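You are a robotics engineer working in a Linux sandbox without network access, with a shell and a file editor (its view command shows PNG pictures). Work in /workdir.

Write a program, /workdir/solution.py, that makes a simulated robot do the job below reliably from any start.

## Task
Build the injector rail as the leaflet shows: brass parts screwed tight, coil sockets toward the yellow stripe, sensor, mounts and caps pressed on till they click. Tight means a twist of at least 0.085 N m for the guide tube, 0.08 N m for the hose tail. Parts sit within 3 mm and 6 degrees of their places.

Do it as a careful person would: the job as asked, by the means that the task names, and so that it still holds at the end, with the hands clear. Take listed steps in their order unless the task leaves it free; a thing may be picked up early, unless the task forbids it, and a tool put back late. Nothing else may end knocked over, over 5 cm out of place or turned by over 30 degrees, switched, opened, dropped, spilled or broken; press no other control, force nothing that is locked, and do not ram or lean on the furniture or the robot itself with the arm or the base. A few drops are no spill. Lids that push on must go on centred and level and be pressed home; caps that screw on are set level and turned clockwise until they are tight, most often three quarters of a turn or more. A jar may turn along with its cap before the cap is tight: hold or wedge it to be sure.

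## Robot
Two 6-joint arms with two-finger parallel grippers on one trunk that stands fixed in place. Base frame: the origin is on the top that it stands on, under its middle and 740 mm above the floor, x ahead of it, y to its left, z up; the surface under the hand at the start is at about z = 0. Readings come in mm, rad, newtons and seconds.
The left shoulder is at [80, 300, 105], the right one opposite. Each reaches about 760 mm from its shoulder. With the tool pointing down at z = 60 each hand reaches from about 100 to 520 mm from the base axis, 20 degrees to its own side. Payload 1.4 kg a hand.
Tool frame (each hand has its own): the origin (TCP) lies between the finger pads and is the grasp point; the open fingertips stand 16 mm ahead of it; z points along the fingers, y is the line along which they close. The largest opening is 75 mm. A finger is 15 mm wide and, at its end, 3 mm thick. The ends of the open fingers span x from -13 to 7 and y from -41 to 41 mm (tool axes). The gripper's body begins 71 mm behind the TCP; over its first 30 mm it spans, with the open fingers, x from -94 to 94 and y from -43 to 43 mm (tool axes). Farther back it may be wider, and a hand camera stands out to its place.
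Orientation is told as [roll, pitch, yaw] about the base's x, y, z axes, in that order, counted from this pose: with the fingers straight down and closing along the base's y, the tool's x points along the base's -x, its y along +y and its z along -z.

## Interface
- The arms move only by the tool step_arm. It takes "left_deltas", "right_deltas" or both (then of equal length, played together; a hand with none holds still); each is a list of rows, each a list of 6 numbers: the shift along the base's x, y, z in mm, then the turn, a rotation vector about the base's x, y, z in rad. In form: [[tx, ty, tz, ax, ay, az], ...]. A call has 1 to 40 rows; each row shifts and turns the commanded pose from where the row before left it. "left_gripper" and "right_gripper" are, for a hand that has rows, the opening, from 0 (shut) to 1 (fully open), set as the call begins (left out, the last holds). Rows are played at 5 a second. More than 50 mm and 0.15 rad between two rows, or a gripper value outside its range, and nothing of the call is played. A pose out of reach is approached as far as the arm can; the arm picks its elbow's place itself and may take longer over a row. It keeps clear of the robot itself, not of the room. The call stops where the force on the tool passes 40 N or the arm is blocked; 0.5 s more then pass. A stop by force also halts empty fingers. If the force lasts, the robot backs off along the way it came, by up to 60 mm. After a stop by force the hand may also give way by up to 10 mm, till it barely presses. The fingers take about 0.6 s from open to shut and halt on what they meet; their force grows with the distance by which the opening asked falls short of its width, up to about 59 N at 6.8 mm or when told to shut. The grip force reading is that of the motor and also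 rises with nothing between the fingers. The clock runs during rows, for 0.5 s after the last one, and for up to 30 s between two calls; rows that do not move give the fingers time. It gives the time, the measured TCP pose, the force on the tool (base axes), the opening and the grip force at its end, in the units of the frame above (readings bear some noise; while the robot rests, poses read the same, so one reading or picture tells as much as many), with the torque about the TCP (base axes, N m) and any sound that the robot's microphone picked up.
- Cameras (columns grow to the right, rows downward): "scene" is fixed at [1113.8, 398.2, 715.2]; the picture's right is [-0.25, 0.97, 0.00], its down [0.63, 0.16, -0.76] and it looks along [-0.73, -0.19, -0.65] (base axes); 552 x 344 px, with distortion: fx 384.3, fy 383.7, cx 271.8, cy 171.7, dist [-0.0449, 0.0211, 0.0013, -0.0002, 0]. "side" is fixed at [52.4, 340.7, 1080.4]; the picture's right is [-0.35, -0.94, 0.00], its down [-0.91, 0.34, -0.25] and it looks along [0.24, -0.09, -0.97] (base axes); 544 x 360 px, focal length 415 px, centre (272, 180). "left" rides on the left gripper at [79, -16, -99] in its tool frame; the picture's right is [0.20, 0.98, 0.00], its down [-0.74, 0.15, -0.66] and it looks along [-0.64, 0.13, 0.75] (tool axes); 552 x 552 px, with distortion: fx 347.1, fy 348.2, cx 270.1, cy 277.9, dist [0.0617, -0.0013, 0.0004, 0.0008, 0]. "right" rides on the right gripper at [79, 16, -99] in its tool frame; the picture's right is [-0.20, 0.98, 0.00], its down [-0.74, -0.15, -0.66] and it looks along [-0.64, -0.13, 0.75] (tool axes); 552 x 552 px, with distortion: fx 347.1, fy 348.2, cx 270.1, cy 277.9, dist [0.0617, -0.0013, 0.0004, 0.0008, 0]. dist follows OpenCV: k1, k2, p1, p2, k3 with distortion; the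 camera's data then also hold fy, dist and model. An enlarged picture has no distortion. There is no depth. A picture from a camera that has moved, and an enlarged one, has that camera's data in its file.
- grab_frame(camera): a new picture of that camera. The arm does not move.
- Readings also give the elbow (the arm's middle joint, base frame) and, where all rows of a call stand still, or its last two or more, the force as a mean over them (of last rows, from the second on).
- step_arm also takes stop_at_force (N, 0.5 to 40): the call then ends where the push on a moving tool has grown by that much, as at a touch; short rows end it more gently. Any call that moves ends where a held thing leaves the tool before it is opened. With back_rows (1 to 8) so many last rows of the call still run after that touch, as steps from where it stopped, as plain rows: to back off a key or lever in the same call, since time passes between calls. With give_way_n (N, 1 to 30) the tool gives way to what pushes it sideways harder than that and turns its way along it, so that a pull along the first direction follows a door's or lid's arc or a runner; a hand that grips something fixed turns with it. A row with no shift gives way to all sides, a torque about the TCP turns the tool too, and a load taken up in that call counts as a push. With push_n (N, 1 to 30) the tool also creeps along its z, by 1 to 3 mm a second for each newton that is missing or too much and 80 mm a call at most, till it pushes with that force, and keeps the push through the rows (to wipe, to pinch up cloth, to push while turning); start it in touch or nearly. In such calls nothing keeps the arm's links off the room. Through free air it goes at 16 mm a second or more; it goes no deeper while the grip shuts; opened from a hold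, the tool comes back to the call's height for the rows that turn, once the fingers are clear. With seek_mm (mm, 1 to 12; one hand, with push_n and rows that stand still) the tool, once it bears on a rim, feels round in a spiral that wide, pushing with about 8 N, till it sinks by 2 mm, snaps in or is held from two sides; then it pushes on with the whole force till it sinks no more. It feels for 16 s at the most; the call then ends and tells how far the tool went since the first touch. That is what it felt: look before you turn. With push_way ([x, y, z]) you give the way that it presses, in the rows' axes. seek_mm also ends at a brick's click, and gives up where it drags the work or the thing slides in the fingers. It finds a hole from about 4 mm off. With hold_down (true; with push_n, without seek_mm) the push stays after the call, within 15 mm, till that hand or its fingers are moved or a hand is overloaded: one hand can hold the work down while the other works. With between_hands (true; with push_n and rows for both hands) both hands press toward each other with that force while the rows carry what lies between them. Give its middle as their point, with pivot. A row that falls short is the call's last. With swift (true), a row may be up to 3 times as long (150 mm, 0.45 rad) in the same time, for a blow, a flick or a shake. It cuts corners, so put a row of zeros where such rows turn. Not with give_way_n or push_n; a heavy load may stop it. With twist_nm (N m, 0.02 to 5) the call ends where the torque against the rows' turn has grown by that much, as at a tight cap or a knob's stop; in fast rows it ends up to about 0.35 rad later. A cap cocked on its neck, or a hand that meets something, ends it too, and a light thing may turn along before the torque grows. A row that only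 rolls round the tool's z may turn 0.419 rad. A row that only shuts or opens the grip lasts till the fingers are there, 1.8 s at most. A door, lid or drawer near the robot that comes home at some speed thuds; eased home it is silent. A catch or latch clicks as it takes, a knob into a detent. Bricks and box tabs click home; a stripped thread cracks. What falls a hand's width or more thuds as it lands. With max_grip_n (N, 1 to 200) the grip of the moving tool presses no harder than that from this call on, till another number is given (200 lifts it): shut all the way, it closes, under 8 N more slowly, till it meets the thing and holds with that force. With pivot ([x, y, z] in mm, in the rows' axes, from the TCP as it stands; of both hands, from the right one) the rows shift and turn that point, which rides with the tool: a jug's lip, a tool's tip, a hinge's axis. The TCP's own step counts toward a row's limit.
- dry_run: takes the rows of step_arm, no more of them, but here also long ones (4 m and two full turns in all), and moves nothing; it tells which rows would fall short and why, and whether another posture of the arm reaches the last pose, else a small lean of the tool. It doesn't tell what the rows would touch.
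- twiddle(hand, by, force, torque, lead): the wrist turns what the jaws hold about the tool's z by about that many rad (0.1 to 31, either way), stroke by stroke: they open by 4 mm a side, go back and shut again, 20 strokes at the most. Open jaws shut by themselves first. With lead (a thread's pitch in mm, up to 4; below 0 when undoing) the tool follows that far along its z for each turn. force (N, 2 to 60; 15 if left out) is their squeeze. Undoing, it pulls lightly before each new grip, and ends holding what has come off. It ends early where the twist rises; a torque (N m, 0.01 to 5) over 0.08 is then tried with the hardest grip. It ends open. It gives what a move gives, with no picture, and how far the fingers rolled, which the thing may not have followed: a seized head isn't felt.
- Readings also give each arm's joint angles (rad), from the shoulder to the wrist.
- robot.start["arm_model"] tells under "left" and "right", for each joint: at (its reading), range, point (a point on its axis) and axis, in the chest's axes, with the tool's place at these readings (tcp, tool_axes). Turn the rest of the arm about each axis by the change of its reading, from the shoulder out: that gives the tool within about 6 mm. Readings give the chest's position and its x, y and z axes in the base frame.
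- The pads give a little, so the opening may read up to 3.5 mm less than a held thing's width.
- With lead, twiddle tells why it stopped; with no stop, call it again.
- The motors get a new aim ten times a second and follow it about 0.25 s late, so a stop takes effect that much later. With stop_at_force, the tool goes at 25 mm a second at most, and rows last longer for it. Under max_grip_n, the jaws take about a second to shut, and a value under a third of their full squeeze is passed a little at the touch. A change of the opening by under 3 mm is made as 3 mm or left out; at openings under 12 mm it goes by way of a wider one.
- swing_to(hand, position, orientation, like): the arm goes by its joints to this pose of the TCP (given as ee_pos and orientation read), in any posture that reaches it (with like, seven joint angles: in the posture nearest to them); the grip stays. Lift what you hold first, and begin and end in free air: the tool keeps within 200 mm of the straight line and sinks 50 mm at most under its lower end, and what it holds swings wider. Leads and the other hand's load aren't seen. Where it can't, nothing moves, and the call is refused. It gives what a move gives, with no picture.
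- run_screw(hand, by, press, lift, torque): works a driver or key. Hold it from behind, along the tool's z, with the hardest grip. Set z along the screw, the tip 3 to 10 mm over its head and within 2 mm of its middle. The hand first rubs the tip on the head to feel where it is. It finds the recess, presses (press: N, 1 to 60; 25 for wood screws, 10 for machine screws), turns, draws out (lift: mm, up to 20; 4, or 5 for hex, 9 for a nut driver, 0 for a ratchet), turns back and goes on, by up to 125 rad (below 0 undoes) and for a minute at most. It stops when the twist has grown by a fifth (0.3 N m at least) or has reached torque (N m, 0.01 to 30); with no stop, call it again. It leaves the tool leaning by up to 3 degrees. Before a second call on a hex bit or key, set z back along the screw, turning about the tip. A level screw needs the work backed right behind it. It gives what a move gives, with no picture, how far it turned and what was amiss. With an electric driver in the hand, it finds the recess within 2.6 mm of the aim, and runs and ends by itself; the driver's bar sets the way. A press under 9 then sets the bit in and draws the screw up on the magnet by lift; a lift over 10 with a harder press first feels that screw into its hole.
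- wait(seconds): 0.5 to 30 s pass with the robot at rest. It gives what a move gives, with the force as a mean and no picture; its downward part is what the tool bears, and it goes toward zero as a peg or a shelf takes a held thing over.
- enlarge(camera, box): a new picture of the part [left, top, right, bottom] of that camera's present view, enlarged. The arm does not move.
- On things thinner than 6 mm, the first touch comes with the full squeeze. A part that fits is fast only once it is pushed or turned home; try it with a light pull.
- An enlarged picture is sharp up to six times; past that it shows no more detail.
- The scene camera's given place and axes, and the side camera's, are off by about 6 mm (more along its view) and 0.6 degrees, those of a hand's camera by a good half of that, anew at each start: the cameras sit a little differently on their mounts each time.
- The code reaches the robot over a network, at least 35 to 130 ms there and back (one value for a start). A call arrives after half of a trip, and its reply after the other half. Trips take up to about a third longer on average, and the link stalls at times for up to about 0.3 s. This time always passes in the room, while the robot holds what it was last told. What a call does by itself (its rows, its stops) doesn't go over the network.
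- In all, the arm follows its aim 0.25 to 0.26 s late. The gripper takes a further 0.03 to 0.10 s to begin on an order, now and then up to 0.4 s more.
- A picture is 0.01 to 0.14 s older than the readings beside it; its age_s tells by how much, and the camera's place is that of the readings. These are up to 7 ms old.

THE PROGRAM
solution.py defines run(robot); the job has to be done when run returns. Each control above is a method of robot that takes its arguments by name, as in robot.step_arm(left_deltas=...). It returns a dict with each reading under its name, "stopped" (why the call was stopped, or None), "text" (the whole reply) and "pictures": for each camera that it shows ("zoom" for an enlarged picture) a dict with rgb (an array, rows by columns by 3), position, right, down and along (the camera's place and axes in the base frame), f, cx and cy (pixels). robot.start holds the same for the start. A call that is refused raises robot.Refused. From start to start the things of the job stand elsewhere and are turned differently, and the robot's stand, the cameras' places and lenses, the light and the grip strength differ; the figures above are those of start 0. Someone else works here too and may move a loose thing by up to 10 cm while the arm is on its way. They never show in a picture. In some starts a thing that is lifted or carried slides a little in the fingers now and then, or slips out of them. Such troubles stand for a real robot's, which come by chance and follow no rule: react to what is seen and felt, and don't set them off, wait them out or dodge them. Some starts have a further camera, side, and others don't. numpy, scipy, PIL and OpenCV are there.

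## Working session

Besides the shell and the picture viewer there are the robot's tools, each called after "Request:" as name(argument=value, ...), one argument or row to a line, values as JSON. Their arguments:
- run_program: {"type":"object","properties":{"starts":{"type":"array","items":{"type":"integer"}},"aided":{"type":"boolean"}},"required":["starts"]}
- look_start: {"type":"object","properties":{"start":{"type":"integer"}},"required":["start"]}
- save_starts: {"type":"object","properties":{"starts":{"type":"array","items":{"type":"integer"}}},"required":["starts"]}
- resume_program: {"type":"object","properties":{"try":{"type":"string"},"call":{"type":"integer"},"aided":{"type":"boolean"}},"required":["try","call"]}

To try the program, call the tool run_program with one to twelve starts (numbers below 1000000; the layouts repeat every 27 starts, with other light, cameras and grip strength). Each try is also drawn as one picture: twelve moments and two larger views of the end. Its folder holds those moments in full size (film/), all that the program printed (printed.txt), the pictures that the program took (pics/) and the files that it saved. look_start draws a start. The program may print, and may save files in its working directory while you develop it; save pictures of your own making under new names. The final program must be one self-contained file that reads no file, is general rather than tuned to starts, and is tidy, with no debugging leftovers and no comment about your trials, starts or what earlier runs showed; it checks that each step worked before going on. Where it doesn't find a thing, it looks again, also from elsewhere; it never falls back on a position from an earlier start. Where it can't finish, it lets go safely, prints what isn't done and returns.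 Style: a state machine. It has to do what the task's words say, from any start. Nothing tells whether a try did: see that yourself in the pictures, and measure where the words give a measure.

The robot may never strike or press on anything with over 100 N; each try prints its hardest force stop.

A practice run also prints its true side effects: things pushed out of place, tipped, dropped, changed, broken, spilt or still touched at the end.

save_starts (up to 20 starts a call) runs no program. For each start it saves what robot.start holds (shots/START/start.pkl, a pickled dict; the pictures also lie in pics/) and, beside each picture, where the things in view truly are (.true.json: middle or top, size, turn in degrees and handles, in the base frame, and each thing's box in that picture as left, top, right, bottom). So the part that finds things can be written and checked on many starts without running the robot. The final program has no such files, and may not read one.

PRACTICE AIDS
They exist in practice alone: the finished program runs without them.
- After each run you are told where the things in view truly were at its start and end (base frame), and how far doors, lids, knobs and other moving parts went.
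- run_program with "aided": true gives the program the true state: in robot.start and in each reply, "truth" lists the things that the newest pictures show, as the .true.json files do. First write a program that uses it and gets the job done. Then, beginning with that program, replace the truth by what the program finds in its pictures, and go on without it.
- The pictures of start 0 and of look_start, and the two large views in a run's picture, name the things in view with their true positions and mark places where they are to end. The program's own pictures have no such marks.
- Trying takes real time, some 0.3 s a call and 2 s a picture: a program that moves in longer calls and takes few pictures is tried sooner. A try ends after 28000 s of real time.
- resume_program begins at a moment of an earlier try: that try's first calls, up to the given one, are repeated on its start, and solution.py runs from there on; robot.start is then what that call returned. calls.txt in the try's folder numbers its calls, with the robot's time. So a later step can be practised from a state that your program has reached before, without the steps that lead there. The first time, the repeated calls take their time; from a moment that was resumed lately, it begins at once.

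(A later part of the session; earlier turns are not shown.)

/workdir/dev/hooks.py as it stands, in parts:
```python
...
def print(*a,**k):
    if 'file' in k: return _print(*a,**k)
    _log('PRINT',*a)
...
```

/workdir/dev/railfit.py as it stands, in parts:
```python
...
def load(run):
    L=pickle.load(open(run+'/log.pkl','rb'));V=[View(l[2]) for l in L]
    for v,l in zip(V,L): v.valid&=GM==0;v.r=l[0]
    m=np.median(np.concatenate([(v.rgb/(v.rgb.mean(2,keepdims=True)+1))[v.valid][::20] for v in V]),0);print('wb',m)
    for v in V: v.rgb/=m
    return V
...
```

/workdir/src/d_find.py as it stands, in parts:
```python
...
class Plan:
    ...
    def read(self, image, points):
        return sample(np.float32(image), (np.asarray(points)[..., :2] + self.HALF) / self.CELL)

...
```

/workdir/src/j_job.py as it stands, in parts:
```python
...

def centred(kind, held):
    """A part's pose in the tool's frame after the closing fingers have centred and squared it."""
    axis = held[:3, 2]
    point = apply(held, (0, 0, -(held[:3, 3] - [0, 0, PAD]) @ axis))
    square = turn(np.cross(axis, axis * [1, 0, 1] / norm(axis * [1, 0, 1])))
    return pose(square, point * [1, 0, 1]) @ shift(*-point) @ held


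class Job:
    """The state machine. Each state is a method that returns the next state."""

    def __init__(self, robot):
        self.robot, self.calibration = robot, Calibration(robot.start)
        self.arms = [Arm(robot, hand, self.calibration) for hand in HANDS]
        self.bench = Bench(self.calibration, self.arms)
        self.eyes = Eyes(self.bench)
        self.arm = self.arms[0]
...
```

```bash
cd /workdir && cat src/b_models.py src/d_calib.py
```

```text
# -------------------------------------------------------------------- models

class Model:
    """A rigid thing made of convex solids, each given as (paint, corner points)."""

    def __init__(self, solids, spacing=2.0):
        self.paints = np.array([paint for paint, _ in solids])
        self.corners = [np.array(points, float) for _, points in solids]
        self.points = np.concatenate(self.corners)
        self.centres = np.array([(p.min(0) + p.max(0)) / 2 for p in self.corners])
        self.radii = np.array([np.linalg.norm(p - c, axis=1).max() for p, c in zip(self.corners, self.centres)])
        planes, samples = [], []
        for k, points in enumerate(self.corners):
            hull = ConvexHull(points)
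            planes.append(np.unique(hull.equations.round(5), axis=0))
            for face, others in enumerate(hull.neighbors):
                for j, other in enumerate(others):
                    one, two = hull.equations[face], hull.equations[other]
                    if other > face and one[:3] @ two[:3] < 0.9999:
                        a, b = points[np.delete(hull.simplices[face], j)]
                        n = max(1, round(norm(b - a) / spacing))
                        rest = np.concatenate([(b - a) / norm(b - a), one, two, [k, norm(b - a) / n]])
                        samples += [np.concatenate([a + (b - a) * (i + 0.5) / n, rest]) for i in range(n)]
        most = max(map(len, planes))
        self.planes = np.array([np.concatenate([p, p[[0] * (most - len(p))]]) for p in planes])
        self.samples = np.array(samples)

    def outline(self, eye):
        """Points on the solids' outlines as seen from eye: place, tangent, outward way, solid, length."""
        s, eye = self.samples, np.append(eye, 1)
        s = s[(s[:, 6:10] @ eye > 0) != (s[:, 10:14] @ eye > 0)]
        return s[:, :3], s[:, 3:6], s[:, 6:9] + s[:, 10:13], s[:, 14].astype(int), s[:, 15]

    def hit(self, eye, rays):
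        """For rays of unit length: the distance to the first solid met, and which that is."""
        to = self.centres - eye
        along = rays @ to.T
        ray, solid = np.nonzero((to * to).sum(1) - along ** 2 < self.radii ** 2)
        slope = np.einsum("nfk,nk->nf", self.planes[solid, :, :3], rays[ray])
        t = -(self.planes @ np.append(eye, 1))[solid] / np.where(np.abs(slope) < 1e-9, 1e-9, slope)
        enter = np.where(slope <= -1e-9, t, -np.inf).max(1, initial=-np.inf)
        leave = np.where(slope > -1e-9, t, np.inf).min(1, initial=np.inf)
        met = (enter < leave) & (enter > 0)
        table = np.full(along.shape, np.inf)
        table[ray[met], solid[met]] = enter[met]
        return table.min(1), table.argmin(1)


def box(paint, x, y, z):
    return paint, list(itertools.product(x, y, z))


def lathe(paint, profile, x=0.0, y=0.0, sides=32):
    """A solid about an upright axis, from (height, radius) pairs."""
    around = np.arange(sides) * 2 * math.pi / sides
    return paint, [(x + r * math.cos(a), y + r * math.sin(a), z) for z, r in profile for a in around]


def rod(paint, r, z0, z1, x=0.0, y=0.0, sides=32):
    return lathe(paint, [(z0, r), (z1, r)], x, y, sides)


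def hole(paint, r, z, x=0.0, y=0.0):
    return rod(paint, r, z - 0.05, z + 0.05, x, y)


SEAT_X, SEAT_YS, END_Y, PEG_X = 10.5, (-63.0, -21.0, 21.0, 63.0), 104.0, -30.0
RAIL = Model(
    [box("blue", (-49.3, 49.3), (-149.4, 149.4), (0, 12)),
     box("yellow", (-47.7, -35.5), (-85.1, 85.1), (11.9, 12.1)),
     box("steel", (-9.2, 30.2), (-120.5, 120.5), (12, 36.8)),
     rod("steel", 8, 36.8, 44.8, SEAT_X, END_Y), hole("black", 4.3, 44.8, SEAT_X, END_Y),
     rod("steel", 10.3, 36.8, 49.6, SEAT_X, -END_Y), hole("black", 4.3, 49.6, SEAT_X, -END_Y)]
    + [box("steel", (-42.1, -9.2), (y - 12.5, y + 12.5), (12, 24.6)) for y in (-END_Y, END_Y)]
    + [rod("steel", 8.5, 36.8, 44.9, SEAT_X, y) for y in SEAT_YS]
    + [hole("black", 6.5, 44.9, SEAT_X, y) for y in SEAT_YS]
    + [rod("steel", 3, 24.6, 33.5, PEG_X, y, sides=12) for y in (-END_Y, END_Y)]
    + [box("unsure", (-1, 22), (s * 120.5, s * 137), (12, 29)) for s in (1, -1)]
    + [box("unsure", (-33, -9), (y - 4, y + 4), (18, 26)) for y in SEAT_YS], spacing=5.0)

RINGS = [(-40.0, -280.0 + 38.5 * i) for i in range(-2, 3)]
HOLDER = Model([box("unsure", (-55, -25), (-385, -175), (0, 4))] + [rod("unsure", 11, 4, 12, x, y, 12) for x, y in RINGS])
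LEAFLET = Model([("unsure", [(x, y, z) for y in (-215, 215) for x, z in ((0, 0), (145, 262), (195, 0))])], spacing=500)

FINGER = [("black", [(x, y, z) for z, back, thick in part for x in (back, 4.8) for y in (0, thick)])
          for part in ([(16, -4.8, 2.5), (-12, -30, 6)], [(-12, -30, 6), (-49, -64, 20.5), (-57, -64, 20.5)])]
FINGER += [box("black", (-88, -50), (0, 21), (-57, -42)), box("black", (-93, 5), (-30, 22), (-66, -54))]
PALM = [box("black", (-93, 5), (-48, 48), (-80, -57)), rod("black", 30, -170, -78, -44, sides=12)]


def hand_solids(width):
    """The corner points of the hand's solids in the tool frame."""
    fingers = [(np.array(p) + [0, width / 2, 0]) * [1, s, 1] for s in (1, -1) for _, p in FINGER]
    return fingers + [np.array(p, float) for _, p in PALM]


# --------------------------------------------------------------- calibration

CAMERA_NOISE = spread(0.7, 0.3)


def stated_mount(reading, hand):
    picture = reading["pictures"][hand]
    u, _, v = np.linalg.svd(np.array([picture["right"], picture["down"], picture["along"]], float).T)
    return inv(read_pose(reading, hand)) @ pose(u @ v, picture["position"])


def gravity_load(q, hand):
    """How the arm's weight bears on each joint, as lever arms in units of 100 mm."""
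    joints, T = skeleton(q, hand)
    weight, out = apply(T, (-44, 0, -100)), np.array([math.cos(q[0]), math.sin(q[0]), 0])
    yaw_axis = rz(q[0]) @ ry(q[1] + q[2] + q[3])[:, 0]
    levers = [(weight - joint) @ out for joint in joints[:3]]
    return np.array([0, *levers, np.cross(weight - joints[3], UP) @ yaw_axis, 0]) / 100


class Calibration:
    """A Kalman filter for each arm's errors and for the rail's place. It gives poses in the rail's frame."""

    # Joint offsets, camera mount, sag of the joints under the arm's weight, shift and lean of the arm's base.
    PER_ARM = np.concatenate([np.array([1.5, 1.5, 1.5, 2.5, 2.5, 3.0]) * DEG, [2.5] * 3, [0.4 * DEG] * 3,
                              np.array([0.15, 0.15, 0.4, 0.4]) * DEG, [4.0, 4.0, 3.0], [0.5 * DEG] * 2])

    def __init__(self, start):
        self.stated = {hand: stated_mount(start, hand) for hand in HANDS}
        self.sigma = np.concatenate([self.PER_ARM, self.PER_ARM, [20, 20, 6 * DEG]])
        self.reset((0, 0, 0))

    def reset(self, rail):
        self.x, self.P = np.concatenate([np.zeros(len(self.sigma) - 3), rail]), np.diag(self.sigma ** 2)

    def span(self, hand):
        first = HANDS.index(hand) * len(self.PER_ARM)
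        return slice(first, first + len(self.PER_ARM))

    def joint_error(self, hand, q, x=None):
        own = (self.x if x is None else x)[self.span(hand)]
        return own[:6] + np.concatenate([[0], own[12:16], [0]]) * gravity_load(q, hand)

    def stand(self, x=None):
        """The robot's base frame."""
        return inv(flat(*(self.x if x is None else x)[-3:]))

    def base(self, hand, x=None):
        """The frame in which an arm's kinematics hold."""
        own = (self.x if x is None else x)[self.span(hand)]
        return self.stand(x) @ shift(*arm_base(hand)) @ small([*own[16:21], 0]) @ shift(*-arm_base(hand))

    def tool(self, hand, q, x=None):
        return self.base(hand, x) @ forward(q + self.joint_error(hand, q, x), hand)

    def mount(self, hand, x=None):
        return self.stated[hand] @ small((self.x if x is None else x)[self.span(hand)][6:12])

    def camera(self, view, x=None):
        return self.tool(view.hand, view.q, x) @ self.mount(view.hand, x)

    def expect(self, view):
        """The pose at which a view should show the rail, its derivative by the state, and its covariance."""
        T, n = inv(self.camera(view)), len(self.x)
        J = np.zeros((6, n))
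        for i in [*range(n)[self.span(view.hand)], n - 3, n - 2, n - 1]:
            J[:, i] = gap(T, inv(self.camera(view, self.x + 1e-5 * np.eye(n)[i]))) / 1e-5
        A = adjoint(inv(T))
        return T, J, J @ self.P @ J.T + A @ CAMERA_NOISE @ A.T

    def absorb(self, J, fit):
        step, self.P = absorb(self.P, J, fit)
        self.x = self.x + step


def rail_pattern(draw):
    """What the rail's blue and yellow should look like; draw(x0, x1, half length, z) gives a mask."""
    stripe, plate = draw(-48, -35.5, 85, 12), draw(-49, 49, 149, 10)
    metal = np.maximum(draw(-9, 30, 120, 36), draw(-9, 30, 120, 14))
    blue = np.clip(plate - metal - stripe, 0, 1)
    return blue - 0.5 * (draw(-62, 62, 165, 10) - blue), 3 * stripe - 0.5 * draw(-62, 30, 110, 12)


def rail_colours(view):
    return [np.clip(3 * tint(paint, view.logs) - 1.4, -0.4, 1) * view.valid for paint in ("blue", "yellow")]


def to_level(camera, rays, z):
    """Where rays of a camera meet a level plane; rays that don't point down end far away."""
    rays = rays @ camera[:3, :3].T
    return camera[:3, 3] + rays * (camera[2, 3] - z) / np.maximum(-rays[..., 2:], 0.02)


def rail_guesses(views, calibration):
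    """Places (x, y, yaw) where a yellow stripe of the right size lies on blue, the likeliest first."""
    guesses = []
    rim = [(x, y, 12) for x in (-30, 42) for y in range(-80, 81, 20)] + [(x, y, 12) for x in (-25, 25) for y in (-140, 140)]
    for view in views:
        camera = calibration.camera(view)
        yellow = np.uint8((tint("yellow", view.logs) > 0.6) & view.valid)
        for contour in cv2.findContours(yellow, cv2.RETR_EXTERNAL, cv2.CHAIN_APPROX_NONE)[0]:
            points = to_level(camera, view.rays(contour[:, 0]), 12)
            centre, (length, width), degrees = cv2.minAreaRect(np.float32(points[:, :2]))
            if not (135 < max(length, width) < 205 and min(length, width) < 45):
                continue
            for yaw in (degrees + 90 * (length > width) + np.array([0, 180])) * DEG:
                place = flat(*centre, yaw) @ shift(41.6)
                uv = view.pixels(apply(inv(camera) @ place, rim))
                blue = np.mean(tint("blue", sample(view.logs, uv[None])[0]) * view.sees(uv))
                guesses.append((blue - abs(max(length, width) - 170) / 200, (*place[:2, 3], wrap(yaw))))
    return [place for score, place in sorted(guesses, reverse=True) if score > 0.1]


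def align_rail(view, T, reach):
    """Turns the camera so that the rail's colours, expected at T, match the picture's."""
    size, pad = (view.size[0] // 4, view.size[1] // 4), math.ceil(reach / 4)
    images = [cv2.resize(np.float32(c), size, interpolation=cv2.INTER_AREA) for c in rail_colours(view)]
    best = (-np.inf, T)
    for roll in np.arange(-3, 4) * min(2.2 * DEG, reach / view.f / 4):
        rolled = pose(rz(roll)) @ T

        def draw(x0, x1, length, z):
            mask = np.zeros((size[1] + 2 * pad, size[0] + 2 * pad), np.float32)
            points = apply(rolled, [(x, y, z) for x in (x0, x1) for y in np.linspace(-length, length, 12)])
            points = points[points[:, 2] > 20]
            if len(points) > 2:
                uv = (view.pixels(points) - 1.5) / 4 + pad
                cv2.fillConvexPoly(mask, cv2.convexHull(np.int32(uv * 8)), 1, shift=3)
            return mask
        score = sum(cv2.matchTemplate(p, image, cv2.TM_CCORR) for p, image in zip(rail_pattern(draw), images))
        _, top, _, (u, v) = cv2.minMaxLoc(score)
        if top > best[0]:
            best = (top, pose(turn(np.array([v - pad, pad - u, 0]) * 4 / view.f)) @ rolled)
    return best[1]


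def pixel_doubt(view, T, covariance, points):
    """The largest standard deviation, in pixels, of some points of a model at T."""
    place = apply(T, points)
    shown = (place[:, 2] > 25) & view.sees(view.pixels(place))
    doubt = 0.0
    for p, there in zip(np.array(points, float)[shown], place[shown]):
        J = T[:3, :3] @ np.column_stack([np.eye(3), np.cross(np.eye(3), p).T])
        J = (J[:2] - np.outer(there[:2] / there[2], J[2])) * view.f / there[2]
        doubt = max(doubt, math.sqrt(np.linalg.eigvalsh(J @ covariance @ J.T)[-1]))
    return doubt


RAIL_MARKS = [(x, y, 20) for x in (-42, 10, 45) for y in (-140, -70, 0, 70, 140)]


def sight_rail(view, calibration, others=()):
    """Fits the rail in a view and learns from it. others lists (model, pose in the camera)."""
    T, J, S = calibration.expect(view)
    doubt, scale = pixel_doubt(view, T, S, RAIL_MARKS), view.f / max(norm(T[:3, 3]), 120)
    rough = doubt > 3.5 * scale
    if rail_marks_shown(view, calibration) < (8 if rough else 3):
        return None
    first = align_rail(view, T, min(3 * doubt, 70)) if rough else T
    fit = Fit(view, RAIL, T, S, 10 * scale if rough else 2.5 * doubt + 2, others, first)
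    if fit.support < 0.45 or fit.surprise > 6 or fit.length < 60:
        return None
    calibration.absorb(J, fit)
    return fit


def rail_marks_shown(view, calibration):
    place = apply(inv(calibration.camera(view)), RAIL_MARKS)
    return int((view.sees(view.pixels(place)) & (place[:, 2] > 25)).sum())


def find_rail(views, calibration):
    """Finds the rail in the views and calibrates on it."""
    calibration.reset((0, 0, 0))
    for guess in rail_guesses(views, calibration)[:8]:
        calibration.reset(guess)
        ordered = sorted(views, key=lambda view: -rail_marks_shown(view, calibration))
        fits = [sight_rail(view, calibration) for view in ordered]
        if sum(fit.length for fit in fits if fit is not None and fit.support > 0.6) > 250:
            return True
    calibration.reset((0, 0, 0))
    return False
```

```bash
cd /workdir && cat src/c_vision.py; ls runs | tail -30 | tr '\n' ' '; ls shots | tr '\n' ' '; ls shots/0; du -sh runs
```

```text
# ------------------------------------------------------------------ pictures

# For each paint: weights on the logarithms of red, green and blue (against the table's colour),
# and the values between which a pixel comes to count as that paint.
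TINTS = {
    "blue": ((-1, 0, 1), 0.1, 0.7),
    "yellow": ((0.7, 0.3, -1), 0.15, 0.9),
    "brass": ((0.7, 0.3, -1), 0.15, 0.8),
    "green": ((-0.65, 1, -0.35), 0.08, 0.5),
    "orange": ((1, -0.6, -0.4), 0.2, 0.8),
    "red": ((1, -0.6, -0.4), 0.08, 0.6),
    "black": ((-1 / 3, -1 / 3, -1 / 3), 0.05, 1.0),
}


def tint(paint, logs):
    weights, low, high = TINTS[paint]
    return np.clip((logs @ np.float32(weights) - low) / (high - low), 0, 1)


HUES = {"red": (-15, 14), "orange": (12, 37), "brass": (37, 75), "green": (110, 165), "blue": (-165, -120)}


def shades(logs):
    """For each paint, how surely each pixel shows it and no other."""
    a, b = logs @ np.float32([1, -0.5, -0.5]), logs @ np.float32([0, 0.866, -0.866])
    hue, strength = np.arctan2(b, a) / np.float32(DEG), np.clip((np.hypot(a, b) - 0.1) / 0.25, 0, 1)
    result = {paint: strength * np.clip(np.minimum(hue - low, high - hue) / 6 + 0.5, 0, 1)
              for paint, (low, high) in HUES.items()}
    result["black"] = np.clip(1 - 2 * strength, 0, 1) * np.clip((-logs.mean(-1) - 0.15) / 0.55, 0, 1)
    return result


def table_colour(pictures):
    """The most common colour in a camera's pictures."""
    pixels = np.concatenate([cv2.blur(p["rgb"], (5, 5))[4:270:8, 4::8].reshape(-1, 3) for p in pictures])
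    pixels = pixels[(pixels.min(1) > 50) & (pixels.max(1) < 235)].astype(float)
    chroma = np.log(pixels[:, [0, 2]] / pixels[:, [1]])
    centre = np.median(chroma, axis=0)
    for radius in (0.08, 0.05, 0.04, 0.04):
        distance = np.linalg.norm(chroma - centre, axis=1)
        near = distance <= max(radius, np.percentile(distance, 10))
        centre = chroma[near].mean(0)
    return np.median(pixels[near, 1]) * np.exp([centre[0], 0, centre[1]])


class View:
    """A hand camera's picture without distortion, with the joint readings that go with it."""

    def __init__(self, picture, hand, q, width, table):
        self.hand, self.q, self.width = hand, q, width
        self.f, self.centre = float(picture["f"]), np.array([picture["cx"], picture["cy"]], float) - 0.5
        rgb = np.float32(picture["rgb"]) * np.float32(128 / table)
        self.size = rgb.shape[1::-1]
        self.inside = np.ones(rgb.shape[:2], bool)
        if picture.get("dist") is not None:
            plain = np.array([[self.f, 0, self.centre[0]], [0, self.f, self.centre[1]], [0, 0, 1]])
            lens = plain.copy()
            lens[1, 1] = picture.get("fy", self.f)
            u, v = cv2.initUndistortRectifyMap(lens, np.array(picture["dist"], float), None, plain,
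                                               self.size, cv2.CV_32FC1)
            rgb = np.maximum(cv2.remap(rgb, u, v, cv2.INTER_CUBIC, borderMode=cv2.BORDER_REPLICATE), 0)
            self.inside = (u > 0) & (v > 0) & (u < self.size[0] - 1) & (v < self.size[1] - 1)
        self.rgb = cv2.GaussianBlur(rgb, (0, 0), 0.7)
        self.valid = self.open = self.inside
        self.logs = np.log((self.rgb + 10) / 138)

    def pixels(self, points):
        return points[..., :2] / np.maximum(points[..., 2:], 1.0) * self.f + self.centre

    def rays(self, uv):
        xy = (np.asarray(uv, float) - self.centre) / self.f
        rays = np.concatenate([xy, np.ones_like(xy[..., :1])], axis=-1)
        return rays / np.linalg.norm(rays, axis=-1, keepdims=True)

    def sees(self, uv, mask=None):
        u, v = np.rint(np.clip(uv, -5, 5000)).astype(int).T
        ok = (u >= 0) & (v >= 0) & (u < self.size[0]) & (v < self.size[1])
        return (ok & (self.valid if mask is None else mask)[v * ok, u * ok]).T

    def cover(self, solids, T, grow=0):
        """The pixels that convex solids cover; T is their pose in the camera's frame."""
        mask = np.zeros(self.inside.shape, np.uint8)
        for corners in solids:
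            points = apply(T, corners)
            front, back = points[points[:, 2] >= 10], points[points[:, 2] < 10]
            if len(front) and len(back):
                share = (front[:, None, 2:] - 10) / (front[:, None, 2:] - back[None, :, 2:])
                front = np.concatenate([front, (front[:, None] + share * (back - front[:, None])).reshape(-1, 3)])
            if len(front):
                cv2.fillConvexPoly(mask, cv2.convexHull(np.int32(self.pixels(front) * 8)), 1, shift=3)
        if grow:
            mask = cv2.dilate(mask, cv2.getStructuringElement(cv2.MORPH_ELLIPSE, (2 * grow + 1,) * 2))
        return mask > 0

    def hide_hand(self, mount, margin):
        self.valid = self.inside & ~self.cover(hand_solids(self.width), inv(mount), round(margin * self.f / 140))


def sample(image, uv):
    uv = np.float32(uv)
    return cv2.remap(image, uv[..., 0], uv[..., 1], cv2.INTER_LINEAR, borderMode=cv2.BORDER_REPLICATE)


def first_paint(scene, rays):
    """The distance and paint of what each ray meets first; scene lists (model, pose in the camera)."""
    distance, paint = np.full(len(rays), np.inf), np.full(len(rays), "table", "U8")
    for model, T in scene:
        t, solid = model.hit(inv(T)[:3, 3], rays @ T[:3, :3])
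        paint = np.where(t < distance, model.paints[solid], paint)
        distance = np.minimum(t, distance)
    return distance, paint


class Outline:
    """The part of a model's outline that a view shows, with the paint on either side of it."""

    def __init__(self, view, model, T, others=()):
        points, tangents, outward, solid, length = model.outline(inv(T)[:3, 3])
        place = apply(T, points)
        uv = view.pixels(place)
        along = view.pixels(apply(T, points + 0.1 * tangents)) - uv
        scale = np.linalg.norm(along, axis=1) + 1e-9
        normals = along[:, ::-1] * [1, -1] / scale[:, None]
        normals *= np.sign(((view.pixels(apply(T, points + 0.1 * outward)) - uv) * normals).sum(1))[:, None]
        own = model.paints[solid]
        keep = np.flatnonzero((place[:, 2] > 25) & view.sees(uv) & (own != "unsure"))
        scene, depth = [(model, T), *others], np.linalg.norm(place[keep], axis=1)
        probe = normals[keep] * max(1.0, 0.4 * view.f / max(25.0, norm(T[:3, 3])))
        front, _ = first_paint(scene, place[keep] / depth[:, None])
        _, inner = first_paint(scene, view.rays(uv[keep] - probe))
        _, outer = first_paint(scene, view.rays(uv[keep] + probe))
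        good = (front > depth - 0.6) & (inner == own[keep]) & (outer != inner) & (outer != "unsure")
        keep = keep[good]
        self.view, self.points, self.normals = view, points[keep], normals[keep]
        self.inner, self.outer = inner[good], outer[good]
        self.weight = np.minimum(1.0, length[keep] * scale[keep] * 10 / 3)

    def search(self, T, reach):
        """Looks for the edge across each point. Gives where it is, and how distinct (0 for none)."""
        view, n = self.view, len(self.points)
        uv = view.pixels(apply(T, self.points))
        if not n:
            return uv, np.zeros(0)
        steps = np.arange(-math.ceil(reach) - 4, math.ceil(reach) + 4.1, 0.5)
        lines = uv[:, None] + self.normals[:, None] * steps[:, None]
        rgb = sample(view.rgb, lines)
        logs = np.log((rgb + 10) / 138)
        signal = np.zeros(logs.shape[:2], np.float32)
        tinted = np.zeros(n, bool)
        for paint in TINTS:
            sign = (self.inner == paint) * 1.0 - (self.outer == paint)
            if paint == "black":
                sign[tinted] = 0
            if sign.any():
                signal += sign[:, None] * tint(paint, logs)
                tinted |= sign != 0
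        fall = (signal[:, 5:-11] + signal[:, 2:-14] - signal[:, 11:-5] - signal[:, 14:-2]) / 2
        plain = np.linalg.norm((logs[:, 5:-11] - logs[:, 11:-5]) @ CONTRAST, axis=2)
        fall = np.where(tinted[:, None], fall, np.minimum(plain, 0.6))
        seen = view.sees(lines)
        fall *= seen[:, 2:-14] & seen[:, 14:-2]
        best = (fall * np.exp(-0.5 * (steps[8:-8] / (1.2 * reach)) ** 2)).argmax(1)
        rows = np.arange(n)
        across = rgb[rows, best + 4] - rgb[rows, best + 12]
        chroma = np.isin(self.inner, CHROMATIC) | np.isin(self.outer, CHROMATIC)
        across -= 0.8 * across.mean(1, keepdims=True) * chroma[:, None]
        slope = np.maximum(np.einsum("nsk,nk->ns", rgb[:, :-2] - rgb[:, 2:], across), 0) ** 2
        slope *= np.abs(steps[1:-1] - steps[best + 8, None]) <= 2
        offset = (slope * steps[1:-1]).sum(1) / (slope.sum(1) + 1e-9)
        strength = np.clip(fall[rows, best] * 4 - 0.4, 0, 1) * (slope.sum(1) > 0)
        return uv + self.normals * offset[:, None], strength


CHROMATIC = [paint for paint in TINTS if paint != "black"]
CONTRAST = np.float32([[0.5, 2, 1], [0.5, -2, 1], [0.5, 0, -2]])


class Fit:
    """Fits a model's outline to a view, from an expected pose in the camera and its covariance.

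    pose: the fitted pose; step: from the expected pose to it; information: what the edges tell of it;
    support: the share of the outline that was found; length: how much outline there was to find.
    """

    def __init__(self, view, model, expected, covariance, reach, others=(), first=None):
        prior = np.zeros((7, 7))
        prior[:6, :6], prior[6, 6] = np.linalg.inv(covariance), 1 / 0.25 ** 2
        self.pose, self.support, self.length = expected if first is None else first, 0.0, 0.0
        x, data = np.append(gap(expected, self.pose), 0), np.zeros((7, 7))
        fine = max(2.0, 0.5 * view.f / norm(expected[:3, 3]))
        reaches = [reach * 0.62 ** k for k in range(12) if reach * 0.62 ** k > fine] + [fine, fine]
        for reach in reaches:
            outline = Outline(view, model, self.pose, others)
            found, strength = outline.search(self.pose, reach)
            if np.count_nonzero(strength) < 5:
                self.support = 0.0
                break
            noise, points, normals = max(0.7, reach / 3), outline.points, outline.normals
            for _ in range(3):
                place = apply(self.pose, points)
                miss = ((found - view.pixels(place)) * normals).sum(1) - x[6]
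                g = np.column_stack([normals, -(normals * place[:, :2]).sum(1) / place[:, 2]])
                g = (g * view.f / place[:, 2:]) @ self.pose[:3, :3]
                J = np.column_stack([g, np.cross(points, g), np.ones(len(g))])
                weight = outline.weight * strength / (noise ** 2 + 2 * miss ** 2)
                data = J.T @ (J * weight[:, None])
                d = np.linalg.solve(data + prior, J.T @ (weight * miss) - prior @ x)
                self.pose = self.pose @ small(d[:6])
                x = np.append(gap(expected, self.pose), x[6] + d[6])
            self.length = outline.weight.sum()
            self.support = (outline.weight * strength / (1 + (2 * miss / fine) ** 4)).sum() / self.length
            self.outline, self.found, self.miss, self.strength = outline, found, miss, strength
        self.step, self.surprise = x[:6], math.sqrt(x[:6] @ prior[:6, :6] @ x[:6])
        self.information = data[:6, :6] - np.outer(data[:6, 6], data[6, :6]) / (data[6, 6] + prior[6, 6])
        self.covariance = covariance


def absorb(P, J, fit):
    """A Kalman step for a state with covariance P, on which the fitted pose depends by J."""
    S, H, C = fit.covariance, fit.information, P @ J.T
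    P = P - C @ H @ np.linalg.solve(np.eye(6) + S @ H, C.T)
    return C @ np.linalg.solve(S, fit.step), (P + P.T) / 2


011_start8 012_start10 012_start11 012_start9 013_start0 013_start10 013_start11 014_start0 014_start10 014_start11 015_start10 015_start11 015_start7 015_start9 016_start10 016_start11 016_start7 016_start9 017_start12 017_start13 017_start14 017_start15 017_start16 017_start17 017_start18 017_start19 017_start20 017_start21 017_start22 017_start23 0 1 10 11 12 13 14 15 16 17 18 19 2 20 21 22 23 24 25 26 27 28 3 4 5 6 7 8 9 pics
start.pkl
361M	runs
```

```bash
cd /workdir && cp -r src /workdir/dev/src_ctx5 && python3 - <<'E'
import re
s=open('src/j_job.py').read()
a=s.index('def centred(kind, held)');b=s.index('class Job:')
open('src/j_job.py','w').write(s[:a]+s[b:])
E
export OMP_NUM_THREADS=1; (timeout 560 python3 dev/plan1.py 1 4 5 9 11 3 > /tmp/p1.txt 2>&1 &) ; timeout 560 python3 dev/plan1.py 13 21 23 0 2 6 7 8 > /tmp/p2.txt 2>&1; sleep 5; cat /tmp/p1.txt /tmp/p2.txt
```

```text
1 28s gu:l58Ll16Ul3 co:l11[7s] ca:l28*
4 21s co:FAIL(r708)
5 17s gu:l34Ul2 co:l19*Ul1
9 14s
11 13s
13 14s gu:l55*Ll16Ul2
21 17s co:l21*Ul3[6s]
23 16s gu:l40*Ll17Ul3
0 14s mo:r23Ll17Ul2 none
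2 23s mo:l31Ll17Ul2
6 12s gu:l42Ul2 mo:r26Ll18Ul2
7 20s gu:l33Ll14Ul1 se:l24*[6s]
8 16s pl:l48Ll15Ul2 gu:l51Ul2
```

```bash
cd /workdir && cat /tmp/p1.txt | tail -2; cat dev/maps1.py; python3 - <<'E'
import pickle
L=pickle.load(open('dev/layouts.pkl','rb'))
print(type(L),len(L)); k=list(L)[0] if isinstance(L,dict) else 0
print(str(L[k])[:1500])
E
ls runs/017_start12 runs/007_start2 shots/pics | head -40
```

```text
11 13s
3 70s pl:r6 pl:FAIL(r759) mo:r23Ur9[17s] se:r46*Ll21Ll9 ho:l30Ul1 co:l16Ur7[10s] co:r16Ur9[10s] ca:r41*Ur5[9s]
exec(open('/workdir/dev/L.py').read())
Ls=pickle.load(open('dev/layouts.pkl','rb'));N={'plunger':PLUNGER,'injector coil':COIL,'guide tube':TUBE,'coil cap':CAP,'hose tail':TAIL}
run=sys.argv[1]
for s in map(int,sys.argv[2:]):
  for m in ('map1','map2'):
    try: x,P,L,parts=pickle.load(open(f'runs/{run}_start{s}/{m}.pkl','rb'))
    except FileNotFoundError: continue
    W=flat(*x[-3:]);parts=[Part(KINDS[k],st,W@p,sc) for k,st,p,sc in parts];used=set();o=[]
    for t in Ls[s%27]:
        if t['name'] not in N: continue
        c=[p for p in parts if norm(p.centre[:2]-t['centre'][:2])<25]
        c.sort(key=lambda p:p.kind is not N[t['name']])
        if not c: o.append('MISS %s(%d,%d)'%(t['name'].split()[-1],*t['centre'][:2]))
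        else:
            used.add(c[0])
            if c[0].kind is not N[t['name']]: o.append('WRONG %s as %s %.2f(%d,%d)'%(t['name'].split()[-1],c[0].kind.name,c[0].score,*t['centre'][:2]))
    ex=['%s/%s(%d,%d)%d'%(p.kind.name[:3],p.stance[0],*p.centre[:2],p.score*100) for p in parts if p not in used]
    print(s,m,'rail',x[-3:-1].round(),*o,'|',*(ex if m=='map1' else []))
<class 'dict'> 29
[{'name': 'plunger', 'centre': [505.0, 112.0, 13.0], 'size': [12.0, 12.0, 26.0], 'yaw': -59.0, 'tilt': 0, 'foot_top_z': [0.0, 26.0]}, {'name': 'injector coil', 'centre': [173.0, 92.0, 14.0], 'size': [30.0, 42.0, 27.0], 'yaw': 153.0, 'tilt': 0, 'foot_top_z': [0.0, 27.0]}, {'name': 'plunger', 'centre': [476.0, -133.0, 13.0], 'size': [12.0, 12.0, 26.0], 'yaw': -12.0, 'tilt': 0, 'foot_top_z': [0.0, 26.0]}, {'name': 'injector coil', 'centre': [428.0, 80.0, 14.0], 'size': [30.0, 42.0, 27.0], 'yaw': 104.0, 'tilt': 0, 'foot_top_z': [0.0, 27.0]}, {'name': 'plunger', 'centre': [406.0, 149.0, 13.0], 'size': [12.0, 12.0, 26.0], 'yaw': 46.0, 'tilt': 0, 'foot_top_z': [0.0, 26.0], 'box': [-17, 105, 21, 143]}, {'name': 'injector coil', 'centre': [379.0, 378.0, 14.0], 'size': [30.0, 42.0, 27.0], 'yaw': 15.0, 'tilt': 0, 'foot_top_z': [0.0, 27.0], 'box': [368, 142, 454, 210]}, {'name': 'plunger', 'centre': [80.0, -22.0, 13.0], 'size': [12.0, 12.0, 26.0], 'yaw': -127.0, 'tilt': 0, 'foot_top_z': [0.0, 26.0]}, {'name': 'injector coil', 'centre': [444.0, 235.0, 14.0], 'size': [30.0, 42.0, 27.0], 'yaw': -154.0, 'tilt': 0, 'foot_top_z': [0.0, 27.0], 'box': [118, 193, 193, 250]}, {'name': 'guide tube', 'centre': [351.0, 483.0, 10.0], 'size': [23.0, 27.0, 48.0], 'yaw': -8.0, 'tilt': 97, 'foot_top_z': [-4.0, 25.0]}, {'name': 'coil cap', 'centre': [352.0, -183.0, 8.0], 'size': [23.0, 23.0, 15.0], 'yaw': -120.0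, 'tilt': 0, 'foot_top_z': [0.0, 15.0]}, {'name': 'guide tube', 'centre': [266.0, 465.0, 10.0], 
runs/007_start2:
calls.txt
film.png
log.pkl
printed.txt
solution.py

runs/017_start12:
calls.txt
film.png
log.txt
map1.pkl
map2.pkl
printed.txt
solution.pyls: cannot access 'shots/pics': No such file or directory
```

```bash
cd /workdir && python3 - <<'E'
import pickle,collections
L=pickle.load(open('dev/layouts.pkl','rb'))
for s in L:
    odd=[(t['name'],t['centre'],t['tilt'],t['foot_top_z']) for t in L[s] if (t['name'] in('plunger','injector coil','coil cap') and (t['tilt']>3 or abs(t['foot_top_z'][0])>0.6)) or (t['name'] in('guide tube','hose tail') and (abs(t['centre'][2]-10)>1.6))]
    if odd: print(s,odd)
print(collections.Counter(t['name'] for s in L for t in L[s]))
E
cat dev/x3.py
```

```text
2 [('plunger', [285.0, 164.0, 17.0], 0, [4.0, 30.0])]
22 [('plunger', [90.0, -23.0, 6.0], 90, [-1.0, 13.0])]
Counter({'injector coil': 116, 'guide tube': 116, 'coil cap': 116, 'plunger': 114, 'hose tail': 2})
def _setup(job):
    S=job.bench.slots;job.bench.slots=[S[i] for i in (1,5,8,10,11,13,17)]
_start=Job.start
def _start2(self):
    r=_start(self);a=self.arm;rng=np.random.default_rng(int(a.robot.start['left_ee_pos'][0]*10));out=[]
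    home=np.array([0.,0.2,1.5,1.3,0,0]);self.eyes.travel(a,home);T0=read_pose(a.reading,'left');q0=inverse(T0,'left')
    while len(out)<90:
        c=[(60,300),(60,300),(0,0)][len(out)%3];ang=rng.uniform(-2.2,2.0);rad=rng.uniform(20,220)
        R=rz(rng.uniform(-3.14,3.14))@ry(rng.uniform(-1,1))@rz(rng.uniform(-3.14,3.14))@DOWN
        q=inverse(pose(R,(c[0]+rad*math.cos(ang),c[1]+rad*math.sin(ang),rng.uniform(15,130))),'left')
        if joint_room(q)<.05: continue
        Q=[q0+(q-q0)*s**.6 for s in np.linspace(0,1,41)];TT=[forward(x,'left') for x in Q]
        rows=[[float(x) for x in (*(B[:3,3]-A[:3,3]),*turn_vector(B[:3,:3]@A[:3,:3].T))] for A,B in zip(TT,TT[1:])]
        try: out.append((np.array(Q),a.robot.dry_run(left_deltas=rows)['text']))
        except a.robot.Refused as e: out.append((np.array(Q),'REF '+str(e)))
    _pk.dump(out,open('dry.pkl','wb'))
    return r
Job.start=_start2
```

Request:
look_start(
  start=4,
)

```text
t: 0.0
left_ee_pos: [188.7, 628.3, 108.4]
left_orientation: [0.014, -0.005, 0.005]
left_contact_force: [-0.4, -0.3, -0.8]
left_torque: [0.02, -0.02, 0.04]
left_gripper_width: 74.9
left_gripper_force: 0.1
left_joint angles: [-1.086, 0.37, 0.0, 1.45, 1.306, 1.573, -1.08]
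left_elbow: [114.1, 402.1, 351.0]
right_ee_pos: [397.1, -296.6, 117.8]
right_orientation: [0.005, 0.039, 0.0]
right_contact_force: [0.4, 0.0, 0.1]
right_torque: [0.02, -0.04, 0.01]
right_gripper_width: 74.9
right_gripper_force: 0.1
right_joint angles: [0.007, 0.464, 0.0, 1.286, 1.428, 1.566, 0.007]
right_elbow: [198.1, -299.0, 341.2]
chest position: [0.0, -0.0, 105.1]
chest axes: [[1.0, 0.0, 0.0], [0.0, 1.0, 0.0], [0.0, 0.0, 1.0]]
pictures: runs/018_start4/pics/000_scene.png, runs/018_start4/pics/000_right.png, runs/018_start4/pics/000_left.png, runs/018_start4/pics/000_side.png
```

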